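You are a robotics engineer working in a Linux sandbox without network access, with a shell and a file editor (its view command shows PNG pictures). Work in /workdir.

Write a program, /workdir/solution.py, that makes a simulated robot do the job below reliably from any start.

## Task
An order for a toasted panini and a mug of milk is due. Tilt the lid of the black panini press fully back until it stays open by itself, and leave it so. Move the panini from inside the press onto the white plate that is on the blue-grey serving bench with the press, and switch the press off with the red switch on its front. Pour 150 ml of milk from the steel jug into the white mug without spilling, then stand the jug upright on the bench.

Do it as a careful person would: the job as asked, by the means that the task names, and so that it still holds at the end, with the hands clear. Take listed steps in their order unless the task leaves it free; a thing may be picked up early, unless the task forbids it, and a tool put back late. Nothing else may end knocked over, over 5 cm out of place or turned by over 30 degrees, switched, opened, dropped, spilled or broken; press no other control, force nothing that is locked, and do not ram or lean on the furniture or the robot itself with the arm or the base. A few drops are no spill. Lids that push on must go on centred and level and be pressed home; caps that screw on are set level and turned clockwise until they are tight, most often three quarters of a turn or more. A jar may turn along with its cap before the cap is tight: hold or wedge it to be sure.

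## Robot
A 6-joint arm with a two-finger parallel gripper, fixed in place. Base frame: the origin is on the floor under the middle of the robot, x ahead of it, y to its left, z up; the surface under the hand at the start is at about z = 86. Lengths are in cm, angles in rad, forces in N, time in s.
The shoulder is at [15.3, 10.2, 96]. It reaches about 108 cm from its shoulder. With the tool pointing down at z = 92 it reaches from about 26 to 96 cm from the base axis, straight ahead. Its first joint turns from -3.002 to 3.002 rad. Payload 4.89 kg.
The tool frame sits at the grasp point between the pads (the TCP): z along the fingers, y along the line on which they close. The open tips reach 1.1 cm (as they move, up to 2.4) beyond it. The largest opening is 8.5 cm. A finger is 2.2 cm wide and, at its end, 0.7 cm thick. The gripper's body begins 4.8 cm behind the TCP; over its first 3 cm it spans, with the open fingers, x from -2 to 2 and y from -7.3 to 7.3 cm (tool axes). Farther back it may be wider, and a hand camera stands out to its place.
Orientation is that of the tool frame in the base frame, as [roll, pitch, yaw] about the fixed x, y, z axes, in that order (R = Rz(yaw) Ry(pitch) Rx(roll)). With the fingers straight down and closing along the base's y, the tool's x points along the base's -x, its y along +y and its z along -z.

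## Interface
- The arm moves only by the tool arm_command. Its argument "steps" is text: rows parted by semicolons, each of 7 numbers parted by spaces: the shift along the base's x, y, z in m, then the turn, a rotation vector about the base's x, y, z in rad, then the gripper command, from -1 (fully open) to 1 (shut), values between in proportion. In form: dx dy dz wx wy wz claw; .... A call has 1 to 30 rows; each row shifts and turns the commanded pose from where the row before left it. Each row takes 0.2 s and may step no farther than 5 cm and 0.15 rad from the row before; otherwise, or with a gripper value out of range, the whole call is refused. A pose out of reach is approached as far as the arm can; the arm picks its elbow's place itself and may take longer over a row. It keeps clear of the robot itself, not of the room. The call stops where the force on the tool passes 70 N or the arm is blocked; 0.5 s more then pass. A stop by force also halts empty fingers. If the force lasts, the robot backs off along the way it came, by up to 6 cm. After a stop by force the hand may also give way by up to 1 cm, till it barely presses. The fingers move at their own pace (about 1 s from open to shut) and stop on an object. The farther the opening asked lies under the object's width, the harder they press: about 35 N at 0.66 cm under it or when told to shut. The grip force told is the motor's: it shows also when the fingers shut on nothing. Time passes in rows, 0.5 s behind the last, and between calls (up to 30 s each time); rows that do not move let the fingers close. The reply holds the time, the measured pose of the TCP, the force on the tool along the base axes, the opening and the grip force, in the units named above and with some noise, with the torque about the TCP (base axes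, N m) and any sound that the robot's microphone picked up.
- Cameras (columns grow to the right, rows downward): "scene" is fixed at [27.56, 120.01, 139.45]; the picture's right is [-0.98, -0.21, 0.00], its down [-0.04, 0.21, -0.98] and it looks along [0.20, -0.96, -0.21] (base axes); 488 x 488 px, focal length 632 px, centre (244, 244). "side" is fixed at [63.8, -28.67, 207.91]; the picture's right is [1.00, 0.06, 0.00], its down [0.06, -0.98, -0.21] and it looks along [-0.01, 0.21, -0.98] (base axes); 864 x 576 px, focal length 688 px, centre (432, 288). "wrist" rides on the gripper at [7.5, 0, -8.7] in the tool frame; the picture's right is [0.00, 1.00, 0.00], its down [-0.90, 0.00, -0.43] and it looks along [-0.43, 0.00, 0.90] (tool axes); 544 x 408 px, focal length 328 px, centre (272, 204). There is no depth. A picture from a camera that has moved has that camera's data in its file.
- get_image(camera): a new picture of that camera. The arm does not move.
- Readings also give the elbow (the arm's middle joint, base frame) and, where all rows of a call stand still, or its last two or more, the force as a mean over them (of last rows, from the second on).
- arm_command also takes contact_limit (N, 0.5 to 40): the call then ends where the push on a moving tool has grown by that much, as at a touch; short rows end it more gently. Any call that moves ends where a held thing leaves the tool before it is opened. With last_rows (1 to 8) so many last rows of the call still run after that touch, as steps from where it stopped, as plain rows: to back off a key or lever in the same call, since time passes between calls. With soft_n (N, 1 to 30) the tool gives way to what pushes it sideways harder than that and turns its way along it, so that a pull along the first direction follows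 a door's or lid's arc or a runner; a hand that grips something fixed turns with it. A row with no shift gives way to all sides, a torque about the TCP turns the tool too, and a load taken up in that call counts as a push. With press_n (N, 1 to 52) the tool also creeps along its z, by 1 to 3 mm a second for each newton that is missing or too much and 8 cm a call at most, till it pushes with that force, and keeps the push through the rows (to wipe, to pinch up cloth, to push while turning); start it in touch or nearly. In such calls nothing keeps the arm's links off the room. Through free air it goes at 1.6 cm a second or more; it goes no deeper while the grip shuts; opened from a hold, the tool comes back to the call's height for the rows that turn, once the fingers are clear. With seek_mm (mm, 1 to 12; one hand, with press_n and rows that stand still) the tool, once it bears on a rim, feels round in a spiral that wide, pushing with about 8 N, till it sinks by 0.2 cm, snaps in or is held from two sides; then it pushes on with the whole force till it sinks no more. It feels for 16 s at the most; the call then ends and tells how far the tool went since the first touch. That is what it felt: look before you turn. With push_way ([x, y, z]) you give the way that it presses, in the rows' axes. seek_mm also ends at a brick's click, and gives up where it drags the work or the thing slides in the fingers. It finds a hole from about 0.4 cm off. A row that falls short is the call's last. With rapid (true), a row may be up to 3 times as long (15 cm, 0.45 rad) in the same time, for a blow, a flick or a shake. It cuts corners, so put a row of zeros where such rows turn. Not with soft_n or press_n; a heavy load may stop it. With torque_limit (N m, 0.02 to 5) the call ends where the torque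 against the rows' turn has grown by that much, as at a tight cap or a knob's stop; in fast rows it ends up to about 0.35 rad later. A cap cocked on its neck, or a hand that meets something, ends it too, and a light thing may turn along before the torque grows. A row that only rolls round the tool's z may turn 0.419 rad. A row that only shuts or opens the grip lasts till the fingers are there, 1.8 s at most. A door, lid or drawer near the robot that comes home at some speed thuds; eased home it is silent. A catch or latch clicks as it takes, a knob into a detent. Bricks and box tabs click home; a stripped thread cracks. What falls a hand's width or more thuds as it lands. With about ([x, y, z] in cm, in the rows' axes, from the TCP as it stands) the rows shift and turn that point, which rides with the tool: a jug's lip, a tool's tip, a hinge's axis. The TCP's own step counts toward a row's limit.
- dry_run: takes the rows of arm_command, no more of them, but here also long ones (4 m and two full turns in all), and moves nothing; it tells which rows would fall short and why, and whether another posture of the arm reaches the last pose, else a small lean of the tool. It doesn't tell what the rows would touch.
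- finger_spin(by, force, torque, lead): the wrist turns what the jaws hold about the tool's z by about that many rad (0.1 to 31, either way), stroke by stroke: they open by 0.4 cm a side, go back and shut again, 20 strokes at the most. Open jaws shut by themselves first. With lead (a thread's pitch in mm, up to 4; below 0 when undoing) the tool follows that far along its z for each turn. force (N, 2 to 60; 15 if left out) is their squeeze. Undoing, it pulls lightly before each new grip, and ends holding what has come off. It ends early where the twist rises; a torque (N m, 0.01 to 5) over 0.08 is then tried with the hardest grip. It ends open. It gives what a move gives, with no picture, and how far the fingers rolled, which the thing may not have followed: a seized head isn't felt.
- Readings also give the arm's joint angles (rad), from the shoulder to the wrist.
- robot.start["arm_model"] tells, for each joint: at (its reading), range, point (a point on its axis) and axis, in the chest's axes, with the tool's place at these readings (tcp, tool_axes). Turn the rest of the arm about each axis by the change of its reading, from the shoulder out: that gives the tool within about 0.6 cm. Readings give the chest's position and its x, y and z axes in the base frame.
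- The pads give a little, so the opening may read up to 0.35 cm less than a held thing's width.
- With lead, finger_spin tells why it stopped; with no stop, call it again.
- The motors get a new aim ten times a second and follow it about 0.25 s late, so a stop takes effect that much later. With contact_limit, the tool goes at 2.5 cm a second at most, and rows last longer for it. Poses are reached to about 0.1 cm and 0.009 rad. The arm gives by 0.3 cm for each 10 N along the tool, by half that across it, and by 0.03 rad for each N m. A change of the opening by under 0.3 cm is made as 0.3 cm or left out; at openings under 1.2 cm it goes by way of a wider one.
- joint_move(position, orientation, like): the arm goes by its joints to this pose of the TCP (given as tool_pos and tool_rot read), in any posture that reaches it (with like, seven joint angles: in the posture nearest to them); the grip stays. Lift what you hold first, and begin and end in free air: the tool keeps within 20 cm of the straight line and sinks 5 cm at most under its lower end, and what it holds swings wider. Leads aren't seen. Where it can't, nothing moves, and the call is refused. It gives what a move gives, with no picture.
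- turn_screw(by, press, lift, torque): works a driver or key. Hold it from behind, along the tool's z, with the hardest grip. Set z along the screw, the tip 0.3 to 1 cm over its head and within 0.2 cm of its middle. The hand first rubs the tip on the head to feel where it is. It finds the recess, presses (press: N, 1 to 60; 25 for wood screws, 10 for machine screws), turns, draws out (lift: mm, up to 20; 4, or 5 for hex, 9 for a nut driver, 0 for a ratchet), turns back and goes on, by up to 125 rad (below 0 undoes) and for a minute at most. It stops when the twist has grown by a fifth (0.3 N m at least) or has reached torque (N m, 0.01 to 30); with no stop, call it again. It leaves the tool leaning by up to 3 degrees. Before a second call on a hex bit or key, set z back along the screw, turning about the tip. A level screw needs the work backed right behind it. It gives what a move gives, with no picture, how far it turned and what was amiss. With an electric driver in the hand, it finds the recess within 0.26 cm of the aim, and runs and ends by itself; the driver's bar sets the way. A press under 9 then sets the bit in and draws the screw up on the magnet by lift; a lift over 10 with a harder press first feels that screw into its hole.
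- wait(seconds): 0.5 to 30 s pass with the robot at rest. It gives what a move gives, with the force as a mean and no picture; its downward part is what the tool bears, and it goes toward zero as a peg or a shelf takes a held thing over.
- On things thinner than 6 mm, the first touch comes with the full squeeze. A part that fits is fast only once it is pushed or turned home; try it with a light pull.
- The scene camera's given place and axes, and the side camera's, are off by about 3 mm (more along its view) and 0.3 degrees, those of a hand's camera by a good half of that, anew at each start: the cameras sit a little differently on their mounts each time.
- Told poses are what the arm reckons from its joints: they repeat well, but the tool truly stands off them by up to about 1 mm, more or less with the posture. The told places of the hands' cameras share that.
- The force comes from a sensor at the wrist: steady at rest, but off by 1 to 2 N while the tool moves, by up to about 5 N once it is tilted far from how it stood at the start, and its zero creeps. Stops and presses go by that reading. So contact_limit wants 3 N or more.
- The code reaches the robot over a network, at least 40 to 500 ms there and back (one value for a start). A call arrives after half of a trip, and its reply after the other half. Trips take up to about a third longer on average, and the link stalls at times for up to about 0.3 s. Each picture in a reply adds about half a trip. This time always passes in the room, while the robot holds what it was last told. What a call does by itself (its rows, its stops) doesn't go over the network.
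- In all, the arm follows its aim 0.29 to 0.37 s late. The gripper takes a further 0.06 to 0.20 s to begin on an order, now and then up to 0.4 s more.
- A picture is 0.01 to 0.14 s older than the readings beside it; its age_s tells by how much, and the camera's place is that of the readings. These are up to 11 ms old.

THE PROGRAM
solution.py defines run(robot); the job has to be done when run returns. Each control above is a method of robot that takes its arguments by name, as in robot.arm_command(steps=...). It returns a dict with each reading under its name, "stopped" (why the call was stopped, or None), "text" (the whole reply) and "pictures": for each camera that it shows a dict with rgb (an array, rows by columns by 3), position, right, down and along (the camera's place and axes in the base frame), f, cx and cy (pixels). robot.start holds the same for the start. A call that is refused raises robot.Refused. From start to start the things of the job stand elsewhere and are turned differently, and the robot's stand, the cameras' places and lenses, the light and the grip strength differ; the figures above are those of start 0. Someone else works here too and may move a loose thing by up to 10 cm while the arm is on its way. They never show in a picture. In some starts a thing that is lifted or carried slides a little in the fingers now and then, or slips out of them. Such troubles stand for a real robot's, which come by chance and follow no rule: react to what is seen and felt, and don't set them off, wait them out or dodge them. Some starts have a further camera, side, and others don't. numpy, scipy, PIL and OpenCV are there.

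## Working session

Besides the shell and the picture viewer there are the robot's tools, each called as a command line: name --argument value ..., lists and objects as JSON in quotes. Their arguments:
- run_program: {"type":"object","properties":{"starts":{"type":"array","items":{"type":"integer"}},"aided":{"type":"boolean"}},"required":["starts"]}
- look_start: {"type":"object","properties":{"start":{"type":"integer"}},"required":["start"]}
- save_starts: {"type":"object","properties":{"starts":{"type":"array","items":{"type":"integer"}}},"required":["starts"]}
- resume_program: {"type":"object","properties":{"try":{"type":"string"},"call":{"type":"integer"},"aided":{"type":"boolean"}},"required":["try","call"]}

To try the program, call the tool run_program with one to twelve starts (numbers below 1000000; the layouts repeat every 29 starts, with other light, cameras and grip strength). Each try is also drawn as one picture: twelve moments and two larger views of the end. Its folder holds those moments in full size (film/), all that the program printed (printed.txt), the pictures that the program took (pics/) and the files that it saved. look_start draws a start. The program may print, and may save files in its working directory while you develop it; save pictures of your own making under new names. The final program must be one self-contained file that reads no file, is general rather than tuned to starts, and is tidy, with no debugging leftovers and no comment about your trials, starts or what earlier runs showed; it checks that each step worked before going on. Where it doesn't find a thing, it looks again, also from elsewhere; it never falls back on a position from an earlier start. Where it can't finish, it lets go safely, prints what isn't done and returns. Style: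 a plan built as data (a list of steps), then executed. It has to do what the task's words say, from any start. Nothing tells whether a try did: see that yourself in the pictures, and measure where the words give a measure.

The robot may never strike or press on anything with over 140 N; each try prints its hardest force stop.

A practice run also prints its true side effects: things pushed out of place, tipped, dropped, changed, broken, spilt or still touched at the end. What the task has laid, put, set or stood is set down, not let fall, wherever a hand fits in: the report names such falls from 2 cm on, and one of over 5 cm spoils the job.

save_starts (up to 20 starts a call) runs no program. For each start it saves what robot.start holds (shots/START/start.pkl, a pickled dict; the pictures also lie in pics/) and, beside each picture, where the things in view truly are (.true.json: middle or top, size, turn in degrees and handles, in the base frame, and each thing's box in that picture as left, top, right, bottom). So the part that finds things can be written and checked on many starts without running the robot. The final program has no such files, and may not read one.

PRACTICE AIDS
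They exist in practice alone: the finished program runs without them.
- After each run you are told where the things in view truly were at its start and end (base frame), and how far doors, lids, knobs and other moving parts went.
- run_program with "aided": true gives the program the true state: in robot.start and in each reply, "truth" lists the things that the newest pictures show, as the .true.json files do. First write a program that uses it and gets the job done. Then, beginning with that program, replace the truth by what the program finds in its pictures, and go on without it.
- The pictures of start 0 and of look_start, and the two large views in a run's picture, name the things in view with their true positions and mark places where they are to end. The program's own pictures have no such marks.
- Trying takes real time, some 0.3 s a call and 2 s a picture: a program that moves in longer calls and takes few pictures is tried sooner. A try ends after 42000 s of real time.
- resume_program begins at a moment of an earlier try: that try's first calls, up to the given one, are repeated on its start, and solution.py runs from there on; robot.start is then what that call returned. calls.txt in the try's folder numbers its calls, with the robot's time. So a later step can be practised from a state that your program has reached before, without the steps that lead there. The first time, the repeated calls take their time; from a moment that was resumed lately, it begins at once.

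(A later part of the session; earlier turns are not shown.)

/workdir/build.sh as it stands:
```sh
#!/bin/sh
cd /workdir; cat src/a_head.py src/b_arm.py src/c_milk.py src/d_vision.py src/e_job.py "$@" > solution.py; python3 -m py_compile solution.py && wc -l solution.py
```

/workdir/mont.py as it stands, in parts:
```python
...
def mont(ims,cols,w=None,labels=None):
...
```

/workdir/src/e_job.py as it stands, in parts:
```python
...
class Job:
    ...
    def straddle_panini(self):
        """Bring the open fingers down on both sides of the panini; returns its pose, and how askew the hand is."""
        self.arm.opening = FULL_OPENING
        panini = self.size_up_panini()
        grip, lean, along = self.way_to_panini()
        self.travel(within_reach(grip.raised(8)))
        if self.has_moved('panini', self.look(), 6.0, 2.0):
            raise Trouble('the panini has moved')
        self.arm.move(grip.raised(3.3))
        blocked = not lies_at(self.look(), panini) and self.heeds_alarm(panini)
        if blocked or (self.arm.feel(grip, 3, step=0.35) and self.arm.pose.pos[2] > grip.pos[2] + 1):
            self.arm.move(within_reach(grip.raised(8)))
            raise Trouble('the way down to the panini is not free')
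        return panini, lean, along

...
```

```bash
cd /workdir && sed -i "s/self.has_moved('panini', self.look(), 6.0, 2.0)/self.has_moved('panini', self.look(), 6.0, 3.0)/" src/e_job.py && ./build.sh && awk 'length>120{print FILENAME": "FNR": "length}' solution.py; python3 - <<'E'
import ast,re,collections
s=open('/workdir/solution.py').read()
t=ast.parse(s)
names=set()
for n in ast.walk(t):
    if isinstance(n,(ast.FunctionDef,ast.ClassDef)): names.add(n.name)
    if isinstance(n,ast.Name) and isinstance(n.ctx,ast.Store): names.add(n.id)
    if isinstance(n,ast.Attribute) and isinstance(n.ctx,ast.Store): names.add(n.attr)
    if isinstance(n,(ast.Import,ast.ImportFrom)):
        for a in n.names: names.add(a.asname or a.name)
c=collections.Counter(re.findall(r'[A-Za-z_]\w*',s))
print('used once:',[n for n in names if c[n]<2])
print([l for l in s.splitlines() if re.search(r'open\(|truth|pickle|TODO|debug|start \d|trial',l)])
E
cat src/b_arm.py src/c_milk.py
```

```text
1590 solution.py
used once: ['__call__', '__matmul__', 'run']
['    def lid_is_open(self):']
# ---------------------------------------------------------------- the arm

ARM_ROOT = np.array([6.0, 0.0, 96.0])
UPPER_ARM, FOREARM, WRIST_LINK, HAND = 42.5, 39.2, 10.0, 24.2
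UPPER_ARM_OFFSET, FOREARM_OFFSET, WRIST_OFFSET = 13.8, 0.7, 13.4
TOOL_AT_ZERO = np.array([[-1.0, 0.0, 0.0], [0.0, 0.0, 1.0], [0.0, 1.0, 0.0]])
JOINT_LOW = np.array([-2.9, -1.55, 0.25, -1.05, 0.3, -3.0])
JOINT_HIGH = np.array([2.9, 1.85, 2.76, 4.65, 2.84, 3.0])

# Balls (x, y, z, radius) that cover the hand and its camera, in the tool frame.
HAND_BALLS = np.array(
    [[0, 0, -20, 4.2], [0, 0, -16, 4.2], [0, 0, -12, 4.2], [0, 0, -8, 3.4], [4, 0, -11, 2], [7.8, 0, -10, 2.4]]
    + [[0, side * y, z, r] for side in (-1, 1) for y, z, r in ((5, -6, 2.3), (5.2, -3, 1.7), (4.6, 0, 1.2))])


def joints_for(pose):
    """Joint angles that put the tool at a pose, or None where there are none."""
    wrist = pose.pos - HAND * pose.rot[:, 2] - ARM_ROOT
    radius = np.hypot(wrist[0], wrist[1])
    if radius < WRIST_OFFSET + 2:
        return None
    pan = np.arctan2(wrist[1], wrist[0]) - np.arcsin(WRIST_OFFSET / radius)
    rot = turn(z=-pan) @ pose.rot
    bend = np.arccos(np.clip(rot[1, 2], -1, 1))
    lean = np.arctan2(-rot[0, 2], -rot[2, 2])
    out = np.sqrt(radius ** 2 - WRIST_OFFSET ** 2) - WRIST_LINK * np.cos(lean)
    up = wrist[2] + WRIST_LINK * np.sin(lean)
    cosine = (out ** 2 + up ** 2 - UPPER_ARM ** 2 - FOREARM ** 2) / (2 * UPPER_ARM * FOREARM)
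    if abs(cosine) > 1:
        return None
    elbow = np.arccos(cosine)
    lift = np.arctan2(out, up) - np.arctan2(FOREARM * np.sin(elbow), UPPER_ARM + FOREARM * cosine)
    roll = turn(x=bend) @ turn(y=-lean) @ rot @ TOOL_AT_ZERO.T
    return np.array([pan, lift, elbow, lift + elbow - lean, bend, np.arctan2(roll[0, 2], roll[0, 0])])


def reachable(pose):
    """Joint angles for a pose if they all lie well inside their ranges, else None."""
    joints = joints_for(pose)
    inside = joints is not None and np.all(joints > JOINT_LOW) and np.all(joints < JOINT_HIGH)
    return joints if inside else None


def within_reach(pose):
    """The pose, with the tool leaned outward just as far as the arm needs to reach it."""
    outward = np.cross(unit((pose.pos - ARM_ROOT) * [1, 1, 0]), UP)
    for lean in np.arange(0, 25, 3) * DEG:
        leaned = Pose(pose.pos, turn(*(lean * outward)) @ pose.rot)
        joints = joints_for(leaned)
        if joints is not None and joints[2] > JOINT_LOW[2] + 0.1:
            return leaned
    return pose


def arm_at(joints):
    """Tool pose at these joint angles, and balls that cover the arm's links."""
    pan, lift, elbow, flex, bend, roll = joints
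    lean = lift + elbow - flex
    side = np.array([0.0, 1.0, 0.0])
    middle = UPPER_ARM * np.array([np.sin(lift), 0, np.cos(lift)])
    end = middle + FOREARM * np.array([np.sin(lift + elbow), 0, np.cos(lift + elbow)])
    wrist = end + WRIST_OFFSET * side + WRIST_LINK * np.array([np.cos(lean), 0, -np.sin(lean)])
    balls = [[*(middle * k + UPPER_ARM_OFFSET * side), 7.0 if k in (0, 1) else 5.5] for k in np.linspace(0, 1, 9)]
    balls += [[*(middle + (end - middle) * k + FOREARM_OFFSET * side), 4.5] for k in np.linspace(0, 1, 9)]
    balls += [[*(end + k * side), 5.5] for k in (FOREARM_OFFSET, WRIST_OFFSET / 2, WRIST_OFFSET)]
    balls = np.array(balls + [[*wrist, 5.5]])
    root = Pose(ARM_ROOT, turn(z=pan))
    rot = turn(y=lean) @ turn(x=-bend) @ turn(y=roll) @ TOOL_AT_ZERO
    return root @ Pose(wrist + HAND * rot[:, 2], rot), placed(root, balls)


def placed(pose, balls):
    return np.column_stack([pose(balls[:, :3]), balls[:, 3]])


def block(pose, middle, half_x, half_y, rounding, height):
    """An upright obstacle with a rounded rectangle for its outline."""
    return [*pose([*middle, 0.0])[:2], pose.yaw, half_x, half_y, rounding, BENCH + height]


def clearance(balls, blocks):
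    """Least gap between any of the balls and any of the blocks."""
    if not len(balls) or not len(blocks):
        return np.inf
    x, y, yaw, half_x, half_y, rounding, top = np.array(blocks).T
    dx, dy = balls[:, 0, None] - x, balls[:, 1, None] - y
    out_x = np.abs(dx * np.cos(yaw) + dy * np.sin(yaw)) - half_x
    out_y = np.abs(dy * np.cos(yaw) - dx * np.sin(yaw)) - half_y
    beside = np.hypot(out_x.clip(0), out_y.clip(0)) + np.maximum(out_x, out_y).clip(None, 0) - rounding
    above = balls[:, 2, None] - top
    gap = np.hypot(beside.clip(0), above.clip(0)) + np.maximum(beside, above).clip(None, 0)
    return float(np.min(gap - balls[:, 3, None]))


def path_clearance(poses, blocks, load=np.zeros((0, 4))):
    """Least gap of the arm, the hand and its load on a path; -inf if the arm can't follow it."""
    least, before = np.inf, None
    for pose in poses:
        joints = reachable(pose)
        if joints is None or (before is not None and np.max(np.abs(joints - before)) > 1.0):
            return -np.inf
        links = arm_at(joints)[1]
        balls = np.vstack([links, placed(pose, HAND_BALLS), placed(pose, load)])
        least = min(least, clearance(balls, blocks), np.min(links[:, 2] - links[:, 3]) - BENCH)
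        before = joints
    return least


def swing(start, end, step, swing_step):
    """Poses from start (left out) to end with every joint moving evenly."""
    first, last = joints_for(start), joints_for(end)
    if first is None or last is None:
        return line(start, end, step, swing_step)
    poses = [arm_at(first + (last - first) * k)[0] for k in np.linspace(0, 1, 21)]
    steps = np.array([[np.linalg.norm(part) for part in a.step_to(b)] for a, b in zip(poses, poses[1:])])
    count = int(max(1, np.ceil(20 * np.max(steps / [step, swing_step]))))
    return [arm_at(first + (last - first) * k)[0] for k in np.arange(1, count + 1) / count]


class Arm:
    """Moves the arm and the fingers, and keeps the latest readings."""

    def __init__(self, robot):
        self.robot = robot
        self.reading = robot.start
        self.opening = FULL_OPENING

    @property
    def pose(self):
        return Pose(self.reading['tool_pos'], Rotation.from_euler('xyz', self.reading['tool_rot']).as_matrix())

    @property
    def width(self):
        return self.reading['width']

    @property
    def squeeze(self):
        return self.reading['grip_force']

    def send(self, steps, **limits):
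        """Run (shift, rotation vector) steps; returns why they were stopped, or None."""
        claw = np.clip(1 - 2 * self.opening / FULL_OPENING, -1, 1)
        rows = [' '.join('%.5f' % value for value in (*shift / 100, *rotvec, claw)) for shift, rotvec in steps]
        for first in range(0, len(rows), 30):
            self.reading = self.robot.arm_command(steps='; '.join(rows[first:first + 30]), **limits)
            if self.reading['stopped']:
                return self.reading['stopped']
        return None

    def steps_through(self, poses, step=4.8, swing_step=0.145):
        dense = [self.pose]
        for pose in poses:
            dense += line(dense[-1], pose, step, swing_step)
        return [a.step_to(b) for a, b in zip(dense, dense[1:])]

    def follow(self, poses, step=4.8, swing_step=0.145):
        """Go through the poses, expecting to meet nothing."""
        stopped = self.send(self.steps_through(poses, step, swing_step))
        if stopped:
            raise Trouble('a move was stopped: ' + stopped)

    def move(self, pose, step=4.0, swing_step=0.12):
        self.follow([pose], step, swing_step)

    def feel(self, pose, force, step=0.3):
        """Go slowly towards a pose; tells whether something was touched on the way."""
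        return bool(self.send(self.steps_through([pose], step), contact_limit=force))

    def grip(self, opening):
        self.opening = opening
        self.send([(np.zeros(3), np.zeros(3))])

    def wait(self, seconds):
        self.reading = self.robot.wait(seconds=seconds)

    def route(self, goal, blocks, load=np.zeros((0, 4)), step=4.5, swing_step=0.135):
        """The lowest way to a pose that keeps well clear of the blocks, else the roomiest free one, else None."""
        start, ways = self.pose, []
        ends = [path_clearance([pose], blocks, load) for pose in (start, goal)]
        ends += [clearance(placed(start, np.vstack([HAND_BALLS, load])), blocks)]
        wanted = min([3.0] + [gap - 0.3 for gap in ends if np.isfinite(gap)])
        for height in BENCH + np.array([0, 18, 24, 30, 38, 46]):
            first, last = (within_reach(pose.raised(height - pose.pos[2])) if height > pose.pos[2] else pose
                           for pose in (start, goal))
            poses = [] if first is start else line(start, first, step, swing_step)
            poses += swing(first, last, step, swing_step)
            poses += [] if last is goal else line(last, goal, step, swing_step)
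            ways.append((poses, path_clearance(poses, blocks, load)))
            if ways[-1][1] >= wanted:
                return poses
        return best_of(ways, min(1.0, wanted - 0.5))


# ---------------------------------------------------------------- the milk

# The insides of the two vessels: heights over the base, and the radius at each.
INSIDE = {'jug': np.array([[0.4, 1.5, 4.1, 7.0, 10.0, JUG_HEIGHT], [4.15, 4.16, 4.0, 3.7, 3.35, 3.4]]),
          'mug': np.array([[0.5, MUG_HEIGHT], [3.3, MUG_BORE]])}
POUR_SILL = np.array([4.25, 0.0, 11.2])
POUR_HEAD = 0.29  # how high the milk stands over the sill when the stream thins out
MENISCUS = 0.18


def bore(vessel, height):
    return np.interp(height, *INSIDE[vessel])


def milk_under(vessel, point, tilt=0.0):
    """Millilitres in a tilted vessel when the milk's surface goes through a point of it."""
    edges = np.linspace(*INSIDE[vessel][0, [0, -1]], 1001)
    heights = (edges[1:] + edges[:-1]) / 2
    radii = bore(vessel, heights)
    shore = point[0] + (heights - point[2]) / np.tan(max(tilt, 1e-6))
    half = np.arccos(np.clip(shore / radii, -1, 1))
    return float(np.sum(radii ** 2 * (half - np.sin(half) * np.cos(half))) * (edges[1] - edges[0]))


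def tilt_that_leaves(millilitres):
    """The tilt at which the jug keeps this much and no more."""
    tilts = np.arange(92, 15, -1.0) * DEG
    kept = [milk_under('jug', POUR_SILL + turn(y=-tilt) @ (POUR_HEAD * UP), tilt) for tilt in tilts]
    return float(np.interp(millilitres, kept, tilts))


class Pour(namedtuple('Pour', 'mug direction lift ready')):
    """A way to pour: the jug starts `lift` over the bench, and its lip is over the mug by the tilt `ready`."""

    def jug_at(self, tilt):
        gap = np.interp(tilt, [10 * DEG, self.ready], [MUG_RADIUS + 1.6, 1.3])
        wall_room = ((MUG_RADIUS - gap) * np.cos(tilt) + 0.3) / max(np.sin(tilt), 0.1)
        camera_room = 3.5 - 6.7 * np.cos(tilt)
        height = max(self.lift + JUG_HEIGHT * np.cos(tilt), MUG_HEIGHT + max(2.2, wall_room, camera_room))
        rot = turn(z=self.direction) @ turn(y=tilt)
        return Pose(self.mug.pos - gap * heading(self.direction) + height * UP - rot @ JUG_LIP, rot)
```

run_program --starts '[187,188,189,190,191,192,193,194,195,196,197,198]' --aided false

```text
start 187: the program ran to its end; ended at 246 s after 125 calls; force stops 0; side effects: none; picture: runs/058_start187/film.png
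truly, at the start (base frame, cm): panini press lid middle [90.4, -7.0, 97.9], turned to 11.5 degrees (shut 0.0, open 100.0); cheese panini middle [88.0, -7.0, 93.6], turned 0.0 degrees; side plate middle [39.7, -22.0, 87.0], turned -157.0 degrees; panini press switch middle [77.9, -18.0, 88.7], turned to 7.0 degrees (shut -7.0, open 7.0); steel milk jug middle [35.4, 15.9, 91.5], turned 139.0 degrees; mug middle [42.9, -2.1, 90.7], turned 6.0 degrees; serving bench top [70.0, -58.3, 86.0], turned -90.0 degrees
truly, at the end (base frame, cm): panini press lid middle [107.8, -7.0, 106.1], turned to 100.0 degrees (shut 0.0, open 100.0); cheese panini middle [39.8, -21.6, 89.7], turned -44.0 degrees; side plate middle [39.7, -22.0, 87.0], turned -157.0 degrees; panini press switch middle [77.9, -18.0, 88.8], turned to -7.0 degrees (shut -7.0, open 7.0); steel milk jug middle [41.5, 13.0, 91.5], turned 88.0 degrees; mug middle [42.9, -2.3, 90.7], turned 6.0 degrees; serving bench top [70.0, -58.3, 86.0], turned -90.0 degrees; tongs middle [64.0, -8.6, 87.5], turned -90.0 degrees
truly, parts that move: panini press lid turns from 0 (shut) to 100 (open) degrees: 11.5 at the start, 11.5 to 100 on the way, 100 at the end; panini press switch turns from -7 (shut) to 7 (open) degrees: 7 at the start, -7 to 7 on the way, -7 at the end; spray bottle trigger turns from 0 (shut) to 20 (open) degrees: -0 at the start, -0 to -0 on the way, -0 at the end
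done: align the camera
done: find the things on the bench
done: tilt the lid fully back
done: move the panini onto the plate
done: switch the press off
done: pour the milk into the mug
done: stand the jug on the bench
done: take the hand clear
The mug holds about 151 ml.

start 188: the program ran to its end; ended at 298 s after 155 calls; force stops 0; side effects: none; picture: runs/058_start188/film.png
truly, at the start (base frame, cm): panini press lid middle [85.4, -12.0, 97.9], turned to 11.5 degrees (shut 0.0, open 100.0); cheese panini middle [83.0, -12.0, 93.6], turned 0.0 degrees; side plate middle [39.5, -35.7, 87.0], turned 16.0 degrees; panini press switch middle [72.9, -23.0, 88.7], turned to 7.0 degrees (shut -7.0, open 7.0); steel milk jug middle [35.3, 21.5, 91.5], turned -119.0 degrees; mug middle [37.7, -6.9, 90.7], turned -142.0 degrees; serving bench top [65.0, -63.3, 86.0], turned -90.0 degrees
truly, at the end (base frame, cm): panini press lid middle [102.9, -12.0, 106.1], turned to 100.0 degrees (shut 0.0, open 100.0); cheese panini middle [39.4, -35.4, 89.7], turned 1.0 degrees; side plate middle [39.5, -35.7, 87.0], turned 16.0 degrees; steel milk jug middle [43.6, 8.4, 91.5], turned 65.0 degrees; mug middle [37.7, -6.9, 90.7], turned -142.0 degrees; serving bench top [65.0, -63.3, 86.0], turned -90.0 degrees; tongs middle [59.0, -13.6, 87.5], turned -90.0 degrees; paper napkin middle [62.1, 20.8, 86.4], its own corners [[54.5, 29.2, 86.4], [53.7, 13.2, 86.4], [69.7, 12.4, 86.4], [70.5, 28.4, 86.4]], 100% lying open; paper napkin middle [62.7, 20.8, 86.2], its own corners [[55.0, 29.1, 86.2], [54.4, 13.1, 86.2], [70.4, 12.5, 86.2], [71.0, 28.5, 86.2]], 100% lying open; paper napkin middle [62.4, 21.2, 86.3], its own corners [[54.3, 29.0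, 86.3], [54.5, 13.1, 86.3], [70.5, 13.3, 86.3], [70.3, 29.3, 86.3]], 100% lying open; paper napkin middle [63.0, 21.2, 86.2], its own corners [[54.7, 28.9, 86.2], [55.3, 12.9, 86.2], [71.3, 13.5, 86.2], [70.7, 29.5, 86.2]], 100% lying open; napkin tray middle [63.0, 21.0, 87.1], turned -90.0 degrees
truly, parts that move: panini press lid turns from 0 (shut) to 100 (open) degrees: 11.5 at the start, 11.5 to 100 on the way, 100 at the end; panini press switch turns from -7 (shut) to 7 (open) degrees: 7 at the start, -7 to 7 on the way, -7 at the end; spray bottle trigger turns from 0 (shut) to 20 (open) degrees: -0 at the start, -0 to -0 on the way, -0 at the end
done: align the camera
done: find the things on the bench
done: tilt the lid fully back
done: move the panini onto the plate
done: switch the press off
pour the milk into the mug: the jug has slid in the fingers
done: pour the milk into the mug
done: stand the jug on the bench
done: take the hand clear
The mug holds about 148 ml.

start 189: the program ran to its end; ended at 287 s after 153 calls; force stops 0; side effects: none; picture: runs/058_start189/film.png
truly, at the start (base frame, cm): panini press lid middle [85.4, -7.0, 97.9], turned to 11.5 degrees (shut 0.0, open 100.0); cheese panini middle [83.0, -7.0, 93.6], turned 0.0 degrees; side plate middle [33.4, -26.6, 87.0], turned 162.0 degrees; panini press switch middle [72.9, -18.0, 88.7], turned to 7.0 degrees (shut -7.0, open 7.0); steel milk jug middle [28.3, 29.8, 91.5], turned 93.0 degrees; mug middle [40.4, -1.3, 90.7], turned -108.0 degrees; serving bench top [65.0, -58.3, 86.0], turned -90.0 degrees
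truly, at the end (base frame, cm): panini press lid middle [102.9, -7.0, 106.1], turned to 100.0 degrees (shut 0.0, open 100.0); cheese panini middle [33.3, -26.5, 89.7], turned 15.0 degrees; side plate middle [33.4, -26.6, 87.0], turned 162.0 degrees; panini press switch middle [73.0, -18.1, 88.8], turned to -7.0 degrees (shut -7.0, open 7.0); steel milk jug middle [34.9, 11.8, 91.5], turned 101.0 degrees; mug middle [40.4, -1.3, 90.7], turned -108.0 degrees; serving bench top [65.0, -58.3, 86.0], turned -90.0 degrees; tongs middle [59.0, -8.6, 87.5], turned -90.0 degrees; paper napkin middle [62.1, 25.8, 86.4], its own corners [[54.5, 34.2, 86.4], [53.7, 18.2, 86.4], [69.7, 17.4, 86.4], [70.5, 33.4, 86.4]], 100% lying open; paper napkin middle [62.7, 25.8, 86.2], its own corners [[55.0, 34.1, 86.2], [54.4, 18.1, 86.2], [70.4, 17.5, 86.2], [71.0, 33.5, 86.2]], 100% lying open; paper napkin middle [62.4, 26.2, 86.3], its own corners [[54.3, 34.0, 86.3], [54.5, 18.1, 86.3], [70.5, 18.3, 86.3], [70.3, 34.3, 86.3]], 100% lying open; paper napkin middle [63.0, 26.2, 86.2], its own corners [[54.7, 33.9, 86.2], [55.3, 17.9, 86.2], [71.3, 18.5, 86.2], [70.7, 34.5, 86.2]], 100% lying open; napkin tray middle [63.0, 26.0, 87.1], turned -90.0 degrees
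truly, parts that move: panini press lid turns from 0 (shut) to 100 (open) degrees: 11.5 at the start, 11.5 to 100 on the way, 100 at the end; panini press switch turns from -7 (shut) to 7 (open) degrees: 7 at the start, -7 to 7 on the way, -7 at the end
done: align the camera
done: find the things on the bench
done: tilt the lid fully back
done: move the panini onto the plate
done: switch the press off
pour the milk into the mug: the jug has slid in the fingers
done: pour the milk into the mug
done: stand the jug on the bench
done: take the hand clear
The mug holds about 151 ml.

start 190: the program ran to its end; ended at 230 s after 126 calls; force stops 0; side effects: none; picture: runs/058_start190/film.png
truly, at the start (base frame, cm): panini press lid middle [90.4, -7.0, 97.9], turned to 11.5 degrees (shut 0.0, open 100.0); cheese panini middle [88.0, -7.0, 93.6], turned 0.0 degrees; side plate middle [36.3, -29.2, 87.0], turned 105.0 degrees; panini press switch middle [77.9, -18.0, 88.7], turned to 7.0 degrees (shut -7.0, open 7.0); steel milk jug middle [43.9, 23.6, 91.5], turned 146.0 degrees; mug middle [34.4, 0.4, 90.7], turned -89.0 degrees; serving bench top [70.0, -58.3, 86.0], turned -90.0 degrees
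truly, at the end (base frame, cm): panini press lid middle [107.9, -7.0, 106.1], turned to 100.0 degrees (shut 0.0, open 100.0); cheese panini middle [36.5, -29.1, 89.7], turned -29.0 degrees; side plate middle [36.3, -29.2, 87.0], turned 105.0 degrees; panini press switch middle [78.0, -18.1, 88.8], turned to -7.0 degrees (shut -7.0, open 7.0); steel milk jug middle [43.4, 12.2, 91.5], turned 60.0 degrees; mug middle [34.4, 0.4, 90.7], turned -89.0 degrees; serving bench top [70.0, -58.3, 86.0], turned -90.0 degrees; tongs middle [64.0, -8.6, 87.5], turned -90.0 degrees
truly, parts that move: panini press lid turns from 0 (shut) to 100 (open) degrees: 11.5 at the start, 11.5 to 100 on the way, 100 at the end; panini press switch turns from -7 (shut) to 7 (open) degrees: 7 at the start, -7 to 7 on the way, -7 at the end; spray bottle trigger turns from 0 (shut) to 20 (open) degrees: -0 at the start, -0 to -0 on the way, -0 at the end
done: align the camera
done: find the things on the bench
done: tilt the lid fully back
done: move the panini onto the plate
done: switch the press off
done: pour the milk into the mug
done: stand the jug on the bench
done: take the hand clear
The mug holds about 146 ml.

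start 191: the program ran to its end; ended at 314 s after 182 calls; force stops 0; side effects: none; picture: runs/058_start191/film.png
truly, at the start (base frame, cm): panini press lid middle [90.4, -2.0, 97.9], turned to 11.5 degrees (shut 0.0, open 100.0); cheese panini middle [88.0, -2.0, 93.6], turned 0.0 degrees; side plate middle [41.6, -29.7, 87.0], turned 6.0 degrees; panini press switch middle [77.9, -13.0, 88.7], turned to 7.0 degrees (shut -7.0, open 7.0); steel milk jug middle [34.7, 10.5, 91.5], turned -85.0 degrees; mug middle [51.5, -10.3, 90.7], turned -10.0 degrees; serving bench top [70.0, -53.3, 86.0], turned -90.0 degrees
truly, at the end (base frame, cm): panini press lid middle [107.8, -2.0, 106.1], turned to 100.0 degrees (shut 0.0, open 100.0); cheese panini middle [41.6, -29.9, 89.7], turned 17.0 degrees; side plate middle [41.6, -29.7, 87.0], turned 6.0 degrees; panini press switch middle [77.9, -13.0, 88.8], turned to -7.0 degrees (shut -7.0, open 7.0); steel milk jug middle [37.0, -5.0, 91.5], turned 171.0 degrees; mug middle [51.6, -10.6, 90.7], turned -2.0 degrees; serving bench top [70.0, -53.3, 86.0], turned -90.0 degrees; tongs middle [64.0, -3.6, 87.5], turned -90.0 degrees; loyalty card middle [61.5, -25.5, 86.0], turned -87.0 degrees
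truly, parts that move: panini press lid turns from 0 (shut) to 100 (open) degrees: 11.5 at the start, 11.5 to 100 on the way, 100 at the end; panini press switch turns from -7 (shut) to 7 (open) degrees: 7 at the start, -7 to 7 on the way, -7 at the end; spray bottle trigger turns from 0 (shut) to 20 (open) degrees: -0 at the start, -0 to -0 on the way, -0 at the end
done: align the camera
done: find the things on the bench
done: tilt the lid fully back
move the panini onto the plate: a move was stopped: stopped in row 4: the held thing left the tool; the commanded pose is now the measured one
done: move the panini onto the plate
done: switch the press off
pour the milk into the mug: the jug has slid in the fingers
done: pour the milk into the mug
done: stand the jug on the bench
done: take the hand clear
The mug holds about 149 ml.

start 192: the program ran to its end; ended at 261 s after 131 calls; force stops 0; side effects: none; picture: runs/058_start192/film.png
truly, at the start (base frame, cm): panini press lid middle [90.4, -7.0, 97.9], turned to 11.5 degrees (shut 0.0, open 100.0); cheese panini middle [88.0, -7.0, 93.6], turned 0.0 degrees; side plate middle [39.2, -32.5, 87.0], turned -170.0 degrees; panini press switch middle [77.9, -18.0, 88.7], turned to 7.0 degrees (shut -7.0, open 7.0); steel milk jug middle [45.9, 7.0, 91.5], turned -161.0 degrees; mug middle [41.6, -9.6, 90.7], turned 44.0 degrees; serving bench top [70.0, -58.3, 86.0], turned -90.0 degrees
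truly, at the end (base frame, cm): panini press lid middle [107.9, -7.0, 106.1], turned to 100.0 degrees (shut 0.0, open 100.0); cheese panini middle [39.3, -32.4, 89.7], turned -45.0 degrees; side plate middle [39.2, -32.5, 87.0], turned -170.0 degrees; panini press switch middle [78.0, -18.1, 88.8], turned to -7.0 degrees (shut -7.0, open 7.0); steel milk jug middle [41.1, 4.8, 91.5], turned 87.0 degrees; mug middle [41.6, -9.6, 90.7], turned 44.0 degrees; serving bench top [70.0, -58.3, 86.0], turned -90.0 degrees; tongs middle [64.0, -8.6, 87.5], turned -90.0 degrees
truly, parts that move: panini press lid turns from 0 (shut) to 100 (open) degrees: 11.5 at the start, 11.5 to 100 on the way, 100 at the end; panini press switch turns from -7 (shut) to 7 (open) degrees: 7 at the start, -7 to 7 on the way, -7 at the end
done: align the camera
done: find the things on the bench
done: tilt the lid fully back
done: move the panini onto the plate
done: switch the press off
done: pour the milk into the mug
done: stand the jug on the bench
done: take the hand clear
The mug holds about 149 ml.

start 193: the program ran to its end; ended at 238 s after 125 calls; force stops 0; side effects: none; picture: runs/058_start193/film.png
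truly, at the start (base frame, cm): panini press lid middle [90.4, -7.0, 97.9], turned to 11.5 degrees (shut 0.0, open 100.0); cheese panini middle [88.0, -7.0, 93.6], turned 0.0 degrees; side plate middle [45.0, -29.4, 87.0], turned 79.0 degrees; panini press switch middle [77.9, -18.0, 88.7], turned to 7.0 degrees (shut -7.0, open 7.0); steel milk jug middle [32.4, -3.6, 91.5], turned -72.0 degrees; mug middle [53.5, -1.8, 90.7], turned 4.0 degrees; serving bench top [70.0, -58.3, 86.0], turned -90.0 degrees
truly, at the end (base frame, cm): panini press lid middle [107.8, -7.0, 106.1], turned to 100.0 degrees (shut 0.0, open 100.0); cheese panini middle [45.0, -29.2, 89.7], turned 0.0 degrees; side plate middle [45.0, -29.4, 87.0], turned 79.0 degrees; panini press switch middle [77.9, -18.0, 88.8], turned to -7.0 degrees (shut -7.0, open 7.0); steel milk jug middle [37.0, -5.0, 91.5], turned -164.0 degrees; mug middle [53.5, -1.8, 90.7], turned 4.0 degrees; serving bench top [70.0, -58.3, 86.0], turned -90.0 degrees; tongs middle [64.0, -8.6, 87.5], turned -90.0 degrees
truly, parts that move: panini press lid turns from 0 (shut) to 100 (open) degrees: 11.5 at the start, 11.5 to 100 on the way, 100 at the end; panini press switch turns from -7 (shut) to 7 (open) degrees: 7 at the start, -7 to 7 on the way, -7 at the end; spray bottle trigger turns from 0 (shut) to 20 (open) degrees: -0 at the start, -0 to -0 on the way, -0 at the end
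done: align the camera
done: find the things on the bench
done: tilt the lid fully back
done: move the panini onto the plate
done: switch the press off
done: pour the milk into the mug
done: stand the jug on the bench
done: take the hand clear
The mug holds about 155 ml.

start 194: the program ran to its end; ended at 353 s after 198 calls; force stops 0; side effects: none; picture: runs/058_start194/film.png
truly, at the start (base frame, cm): panini press lid middle [85.4, -12.0, 97.9], turned to 11.5 degrees (shut 0.0, open 100.0); cheese panini middle [83.0, -12.0, 93.6], turned 0.0 degrees; side plate middle [42.1, -38.5, 87.0], turned 81.0 degrees; panini press switch middle [72.9, -23.0, 88.7], turned to 7.0 degrees (shut -7.0, open 7.0); steel milk jug middle [36.2, 10.3, 91.5], turned 87.0 degrees; mug middle [44.9, -16.9, 90.7], turned 12.0 degrees; serving bench top [65.0, -63.3, 86.0], turned -90.0 degrees
truly, at the end (base frame, cm): panini press lid middle [102.8, -12.0, 106.1], turned to 100.0 degrees (shut 0.0, open 100.0); cheese panini middle [41.9, -38.4, 89.7], turned 19.0 degrees; side plate middle [42.1, -38.5, 87.0], turned 81.0 degrees; panini press switch middle [72.9, -23.0, 88.8], turned to -7.0 degrees (shut -7.0, open 7.0); steel milk jug middle [40.4, -1.8, 91.5], turned 101.0 degrees; mug middle [44.9, -16.9, 90.7], turned 12.0 degrees; serving bench top [65.0, -63.3, 86.0], turned -90.0 degrees; tongs middle [59.0, -13.6, 87.5], turned -90.0 degrees; paper napkin middle [62.1, 20.8, 86.4], its own corners [[54.5, 29.2, 86.4], [53.7, 13.2, 86.4], [69.7, 12.4, 86.4], [70.5, 28.4, 86.4]], 100% lying open; paper napkin middle [62.7, 20.8, 86.2], its own corners [[55.0, 29.1, 86.2], [54.4, 13.1, 86.2], [70.4, 12.5, 86.2], [71.0, 28.5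, 86.2]], 100% lying open; paper napkin middle [62.4, 21.2, 86.3], its own corners [[54.3, 29.0, 86.3], [54.5, 13.1, 86.3], [70.5, 13.3, 86.3], [70.3, 29.3, 86.3]], 100% lying open; paper napkin middle [63.0, 21.2, 86.2], its own corners [[54.7, 28.9, 86.2], [55.3, 12.9, 86.2], [71.3, 13.5, 86.2], [70.7, 29.5, 86.2]], 100% lying open; napkin tray middle [63.0, 21.0, 87.1], turned -90.0 degrees
truly, parts that move: panini press lid turns from 0 (shut) to 100 (open) degrees: 11.5 at the start, 11.5 to 100 on the way, 100 at the end; panini press switch turns from -7 (shut) to 7 (open) degrees: 7 at the start, -7 to 7 on the way, -7 at the end
done: align the camera
done: find the things on the bench
done: tilt the lid fully back
move the panini onto the plate: the panini has moved
done: move the panini onto the plate
done: switch the press off
pour the milk into the mug: a move was stopped: stopped in row 15: the held thing left the tool; the commanded pose is now the measured one
done: pour the milk into the mug
done: stand the jug on the bench
done: take the hand clear
The mug holds about 151 ml.

start 195: the program ran to its end; ended at 293 s after 143 calls; force stops 0; side effects: none; picture: runs/058_start195/film.png
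truly, at the start (base frame, cm): panini press lid middle [95.4, -7.0, 97.9], turned to 11.5 degrees (shut 0.0, open 100.0); cheese panini middle [93.0, -7.0, 93.6], turned 0.0 degrees; side plate middle [47.2, -22.8, 87.0], turned 156.0 degrees; panini press switch middle [82.9, -18.0, 88.7], turned to 7.0 degrees (shut -7.0, open 7.0); steel milk jug middle [38.2, 28.9, 91.5], turned 52.0 degrees; mug middle [37.7, 8.6, 90.7], turned 42.0 degrees; serving bench top [75.0, -58.3, 86.0], turned -90.0 degrees
truly, at the end (base frame, cm): panini press lid middle [112.9, -7.0, 106.1], turned to 100.0 degrees (shut 0.0, open 100.0); cheese panini middle [47.1, -22.7, 89.7], turned 1.0 degrees; side plate middle [47.2, -22.8, 87.0], turned 156.0 degrees; panini press switch middle [83.0, -18.1, 88.8], turned to -7.0 degrees (shut -7.0, open 7.0); steel milk jug middle [49.3, 1.3, 91.5], turned -30.0 degrees; mug middle [37.7, 8.6, 90.7], turned 42.0 degrees; serving bench top [75.0, -58.3, 86.0], turned -90.0 degrees; tongs middle [69.0, -8.6, 87.5], turned -90.0 degrees
truly, parts that move: panini press lid turns from 0 (shut) to 100 (open) degrees: 11.5 at the start, 11.5 to 100 on the way, 100 at the end; panini press switch turns from -7 (shut) to 7 (open) degrees: 7 at the start, -7 to 7 on the way, -7 at the end; spray bottle trigger turns from 0 (shut) to 20 (open) degrees: -0 at the start, -0 to -0 on the way, -0 at the end
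done: align the camera
done: find the things on the bench
done: tilt the lid fully back
done: move the panini onto the plate
done: switch the press off
done: pour the milk into the mug
done: stand the jug on the bench
done: take the hand clear
The mug holds about 152 ml.

start 196: the program ran to its end; ended at 253 s after 149 calls; force stops 0; side effects: none; picture: runs/058_start196/film.png
truly, at the start (base frame, cm): panini press lid middle [95.4, -7.0, 97.9], turned to 11.5 degrees (shut 0.0, open 100.0); cheese panini middle [93.0, -7.0, 93.6], turned 0.0 degrees; side plate middle [43.6, -32.1, 87.0], turned 4.0 degrees; panini press switch middle [82.9, -18.0, 88.7], turned to 7.0 degrees (shut -7.0, open 7.0); steel milk jug middle [51.5, 29.7, 91.5], turned -3.0 degrees; mug middle [47.8, -4.5, 90.7], turned -28.0 degrees; serving bench top [75.0, -58.3, 86.0], turned -90.0 degrees
truly, at the end (base frame, cm): panini press lid middle [112.9, -7.0, 106.1], turned to 100.0 degrees (shut 0.0, open 100.0); cheese panini middle [43.6, -31.7, 89.7], turned 16.0 degrees; side plate middle [43.6, -32.1, 87.0], turned 4.0 degrees; panini press switch middle [83.0, -18.1, 88.8], turned to -7.0 degrees (shut -7.0, open 7.0); steel milk jug middle [53.2, 8.5, 91.5], turned 47.0 degrees; mug middle [47.8, -4.5, 90.7], turned -28.0 degrees; tongs middle [69.0, -8.6, 87.5], turned -90.0 degrees
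truly, parts that move: panini press lid turns from 0 (shut) to 100 (open) degrees: 11.5 at the start, 11.5 to 100 on the way, 100 at the end; panini press switch turns from -7 (shut) to 7 (open) degrees: 7 at the start, -7 to 7 on the way, -7 at the end; spray bottle trigger turns from 0 (shut) to 20 (open) degrees: -0 at the start, -0 to -0 on the way, -0 at the end
done: align the camera
done: find the things on the bench
done: tilt the lid fully back
done: move the panini onto the plate
done: switch the press off
pour the milk into the mug: the jug has slid in the fingers
done: pour the milk into the mug
done: stand the jug on the bench
done: take the hand clear
The mug holds about 149 ml.

start 197: the program ran to its end; ended at 302 s after 151 calls; force stops 0; side effects: none; picture: runs/058_start197/film.png
truly, at the start (base frame, cm): panini press lid middle [90.4, -7.0, 97.9], turned to 11.5 degrees (shut 0.0, open 100.0); cheese panini middle [88.0, -7.0, 93.6], turned 0.0 degrees; side plate middle [38.1, -28.3, 87.0], turned -129.0 degrees; panini press switch middle [77.9, -18.0, 88.7], turned to 7.0 degrees (shut -7.0, open 7.0); steel milk jug middle [37.8, 26.2, 91.5], turned -161.0 degrees; mug middle [36.3, -1.6, 90.7], turned -119.0 degrees
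truly, at the end (base frame, cm): panini press lid middle [107.8, -7.0, 106.1], turned to 100.0 degrees (shut 0.0, open 100.0); cheese panini middle [38.1, -28.2, 89.7], turned -30.0 degrees; side plate middle [38.1, -28.3, 87.0], turned -129.0 degrees; panini press switch middle [77.9, -18.0, 88.8], turned to -7.0 degrees (shut -7.0, open 7.0); steel milk jug middle [40.2, 15.1, 91.5], turned 75.0 degrees; mug middle [36.3, -1.6, 90.7], turned -119.0 degrees; tongs middle [64.0, -8.6, 87.5], turned -90.0 degrees
truly, parts that move: panini press lid turns from 0 (shut) to 100 (open) degrees: 11.5 at the start, 11.5 to 100 on the way, 100 at the end; panini press switch turns from -7 (shut) to 7 (open) degrees: 7 at the start, -7 to 7 on the way, -7 at the end; spray bottle trigger turns from 0 (shut) to 20 (open) degrees: -0 at the start, -0 to -0 on the way, -0 at the end
done: align the camera
done: find the things on the bench
done: tilt the lid fully back
done: move the panini onto the plate
done: switch the press off
pour the milk into the mug: the jug has slid in the fingers
done: pour the milk into the mug
done: stand the jug on the bench
done: take the hand clear
The mug holds about 153 ml.

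start 198: the program ran to its end; ended at 261 s after 125 calls; force stops 0; side effects: none; picture: runs/058_start198/film.png
truly, at the start (base frame, cm): panini press lid middle [90.4, -2.0, 97.9], turned to 11.5 degrees (shut 0.0, open 100.0); cheese panini middle [88.0, -2.0, 93.6], turned 0.0 degrees; side plate middle [42.2, -18.7, 87.0], turned -50.0 degrees; panini press switch middle [77.9, -13.0, 88.7], turned to 7.0 degrees (shut -7.0, open 7.0); steel milk jug middle [32.0, 23.2, 91.5], turned 73.0 degrees; mug middle [53.2, 5.1, 90.7], turned 108.0 degrees; serving bench top [70.0, -53.3, 86.0], turned -90.0 degrees
truly, at the end (base frame, cm): panini press lid middle [107.8, -2.0, 106.1], turned to 100.0 degrees (shut 0.0, open 100.0); cheese panini middle [42.2, -18.4, 89.7], turned 16.0 degrees; side plate middle [42.2, -18.7, 87.0], turned -50.0 degrees; panini press switch middle [77.9, -13.0, 88.8], turned to -7.0 degrees (shut -7.0, open 7.0); steel milk jug middle [38.9, 5.0, 91.5], turned -169.0 degrees; mug middle [53.2, 5.1, 90.7], turned 108.0 degrees; serving bench top [70.0, -53.3, 86.0], turned -90.0 degrees; tongs middle [64.0, -3.6, 87.5], turned -90.0 degrees; loyalty card middle [61.5, -25.5, 86.0], turned -87.0 degrees
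truly, parts that move: panini press lid turns from 0 (shut) to 100 (open) degrees: 11.5 at the start, 11.5 to 100 on the way, 100 at the end; panini press switch turns from -7 (shut) to 7 (open) degrees: 7 at the start, -7 to 7 on the way, -7 at the end; spray bottle trigger turns from 0 (shut) to 20 (open) degrees: -0 at the start, -0 to -0 on the way, -0 at the end
done: align the camera
done: find the things on the bench
done: tilt the lid fully back
done: move the panini onto the plate
done: switch the press off
done: pour the milk into the mug
done: stand the jug on the bench
done: take the hand clear
The mug holds about 146 ml.
```

```bash
cd /workdir && cat src/a_head.py src/b_arm.py src/c_milk.py src/d_vision.py src/e_job.py | cmp - solution.py && cp solution.py final_v4.py && ls runs/058_start194 runs/058_start194/film && cat mont.py | head -30; grep -n "left the tool" runs/058_start19[14]/calls.txt | cut -c1-260
```

```text
runs/058_start194:
calls.txt
film
film.png
pics
printed.txt
solution.py

runs/058_start194/film:
00_0s.png
01_20s.png
02_39s.png
03_63s.png
04_87s.png
05_108s.png
06_132s.png
07_163s.png
08_195s.png
09_250s.png
10_296s.png
11_353s.png
import sys,cv2,numpy as np
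def mont(ims,cols,w=None,labels=None):
    h0,w0=ims[0].shape[:2]
    w=w or w0; h=int(h0*w/w0)
    out=[]
    for i,im in enumerate(ims):
        im=cv2.resize(im,(w,h),interpolation=cv2.INTER_AREA if w<w0 else cv2.INTER_CUBIC).copy()
        if labels: cv2.putText(im,str(labels[i]),(4,16),0,0.55,(0,255,255),2)
        out.append(im)
    while len(out)%cols: out.append(np.zeros_like(out[0]))
    return np.vstack([np.hstack(out[i:i+cols]) for i in range(0,len(out),cols)])
if __name__=='__main__':
    o,cols,w=sys.argv[1],int(sys.argv[2]),int(sys.argv[3]); fs=sys.argv[4:]
    cv2.imwrite(o,mont([cv2.imread(f) for f in fs],cols,w,[f[-26:] for f in fs]))
```

View /workdir/runs/058_start191/film.png

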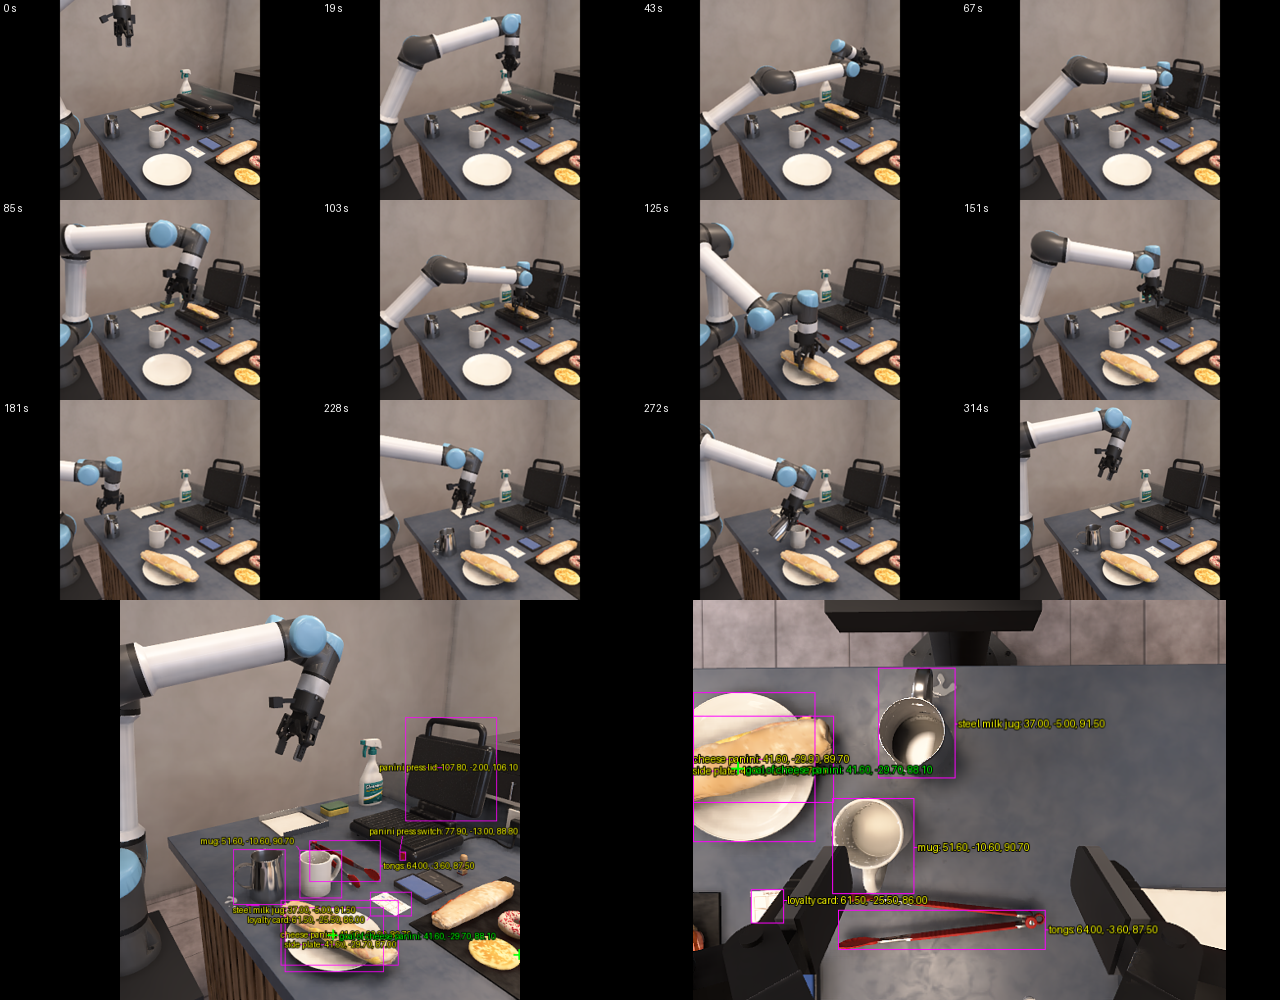

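View /workdir/runs/058_start194/film.png

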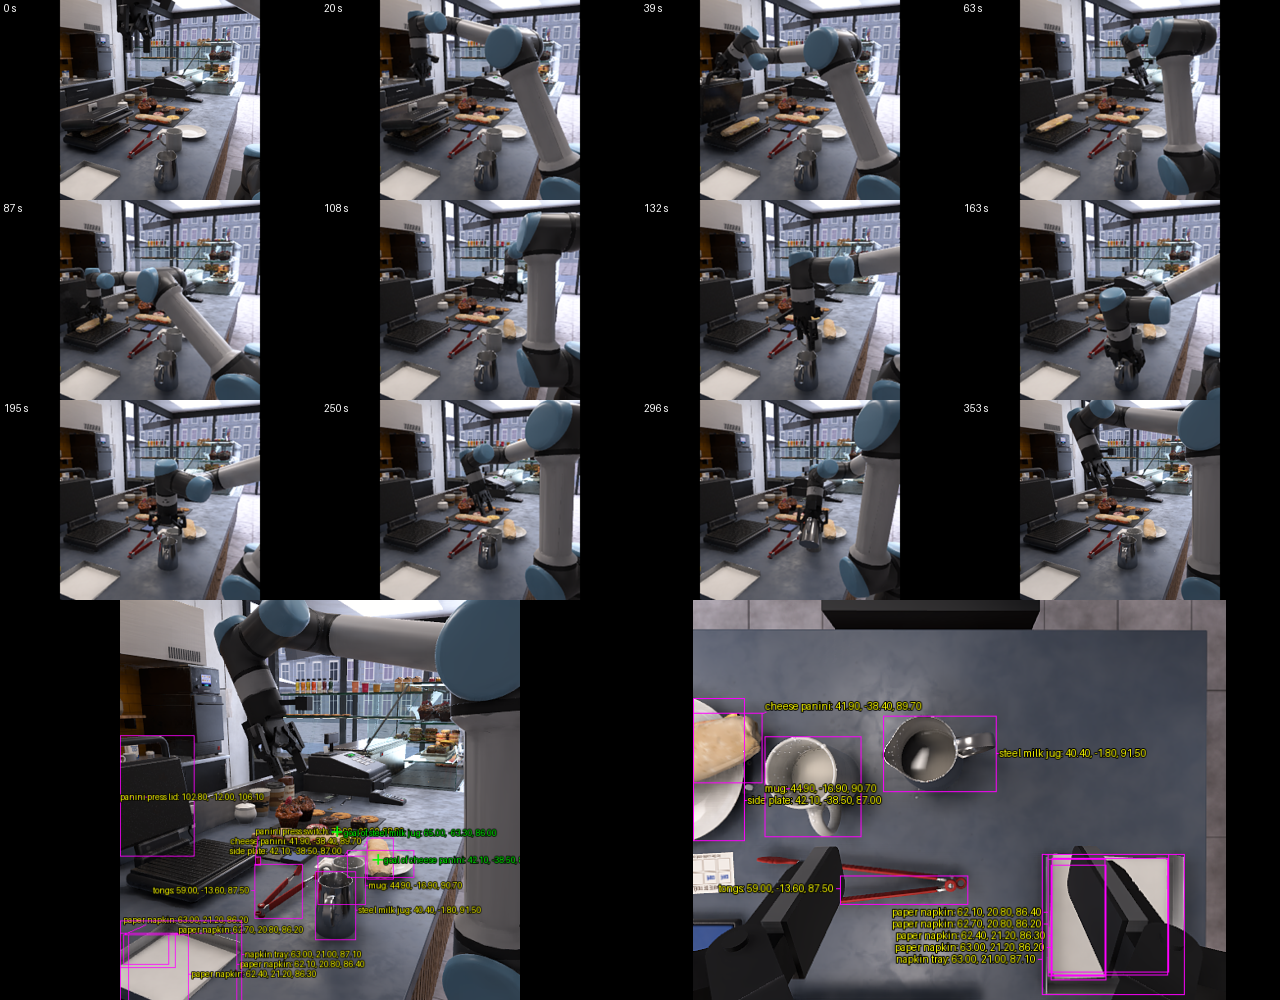

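```bash
cd /workdir && ls runs/058_start191/pics | grep wrist.png | tr '\n' ' '; echo; sed -n '100,150p' runs/058_start191/calls.txt | cut -c1-170; echo; sed -n '95,125p' runs/058_start194/calls.txt | cut -c1-170
```

```text
000_wrist.png 002_wrist.png 004_wrist.png 006_wrist.png 010_wrist.png 012_wrist.png 015_wrist.png 018_wrist.png 020_wrist.png 033_wrist.png 036_wrist.png 038_wrist.png 040_wrist.png 041_wrist.png 044_wrist.png 046_wrist.png 071_wrist.png 073_wrist.png 076_wrist.png 078_wrist.png 099_wrist.png 101_wrist.png 109_wrist.png 110_wrist.png 112_wrist.png 122_wrist.png 124_wrist.png 127_wrist.png 129_wrist.png 131_wrist.png 134_wrist.png 136_wrist.png 138_wrist.png 141_wrist.png 145_wrist.png 149_wrist.png 154_wrist.png 156_wrist.png 158_wrist.png 166_wrist.png 169_wrist.png 171_wrist.png 173_wrist.png 178_wrist.png 181_wrist.png 184_wrist.png 187_wrist.png 190_wrist.png 193_wrist.png 195_wrist.png 197_wrist.png 204_wrist.png 206_wrist.png 208_wrist.png 211_wrist.png 213_wrist.png 215_wrist.png 
100 151.2 s get_image
101 154.8 s arm_command
102 154.9 s get_image
103 160.1 s arm_command
104 160.2 s get_image
105 163.3 s arm_command
106 163.4 s get_image
107 166.5 s arm_command
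108 166.6 s get_image
109 169.7 s arm_command
110 169.8 s get_image
111 174.7 s arm_command
112 174.8 s get_image
113 177.0 s arm_command
114 177.0 s get_image
115 181.2 s arm_command
116 181.2 s get_image
117 183.2 s arm_command
118 186.2 s arm_command
119 188.2 s arm_command
120 188.3 s get_image
121 190.7 s arm_command
122 191.7 s wait
123 191.8 s get_image
124 193.7 s arm_command
125 201.3 s arm_command
126 202.2 s arm_command
127 202.2 s get_image
128 204.9 s wait
129 205.0 s get_image
130 209.6 s arm_command
131 209.6 s get_image
132 215.8 s arm_command
133 217.8 s arm_command
134 218.9 s arm_command
135 220.2 s arm_command
136 221.5 s arm_command
137 226.2 s arm_command
138 226.2 s get_image
139 227.8 s arm_command
140 227.8 s get_image
141 229.7 s arm_command
142 229.7 s get_image
143 235.6 s arm_command
144 235.6 s get_image
145 237.5 s arm_command
146 240.2 s arm_command
147 242.3 s arm_command
148 242.3 s get_image
149 244.2 s arm_command
150 245.2 s wait

95 160.6 s arm_command
96 160.7 s get_image
97 163.5 s arm_command
98 164.5 s wait
99 164.6 s get_image
100 166.7 s arm_command
101 170.4 s arm_command
102 172.5 s wait
103 172.7 s get_image
104 176.0 s arm_command
105 176.1 s get_image
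106 179.1 s arm_command
107 180.5 s arm_command
108 181.9 s arm_command
109 183.2 s arm_command
110 186.8 s arm_command
111 186.9 s get_image
112 188.6 s arm_command
113 188.7 s get_image
114 190.3 s arm_command
115 190.4 s get_image
116 194.9 s arm_command
117 195.0 s get_image
118 196.9 s arm_command
119 199.9 s arm_command
120 201.9 s arm_command
121 202.0 s get_image
122 204.7 s arm_command
123 205.8 s wait
124 205.8 s get_image
125 207.8 s arm_command
```

```bash
cd /workdir && python3 - <<'E'
import glob,cv2,numpy as np
from mont import mont
ims=[];lab=[]
for s in range(187,199):
    f=cv2.imread(f'runs/058_start{s}/film.png')
    ims.append(f[600:1000,693:1227]); lab.append(s)
cv2.imwrite('view/ends_058.png',mont(ims,3,534,lab))
E
```

```text
(no output)
```

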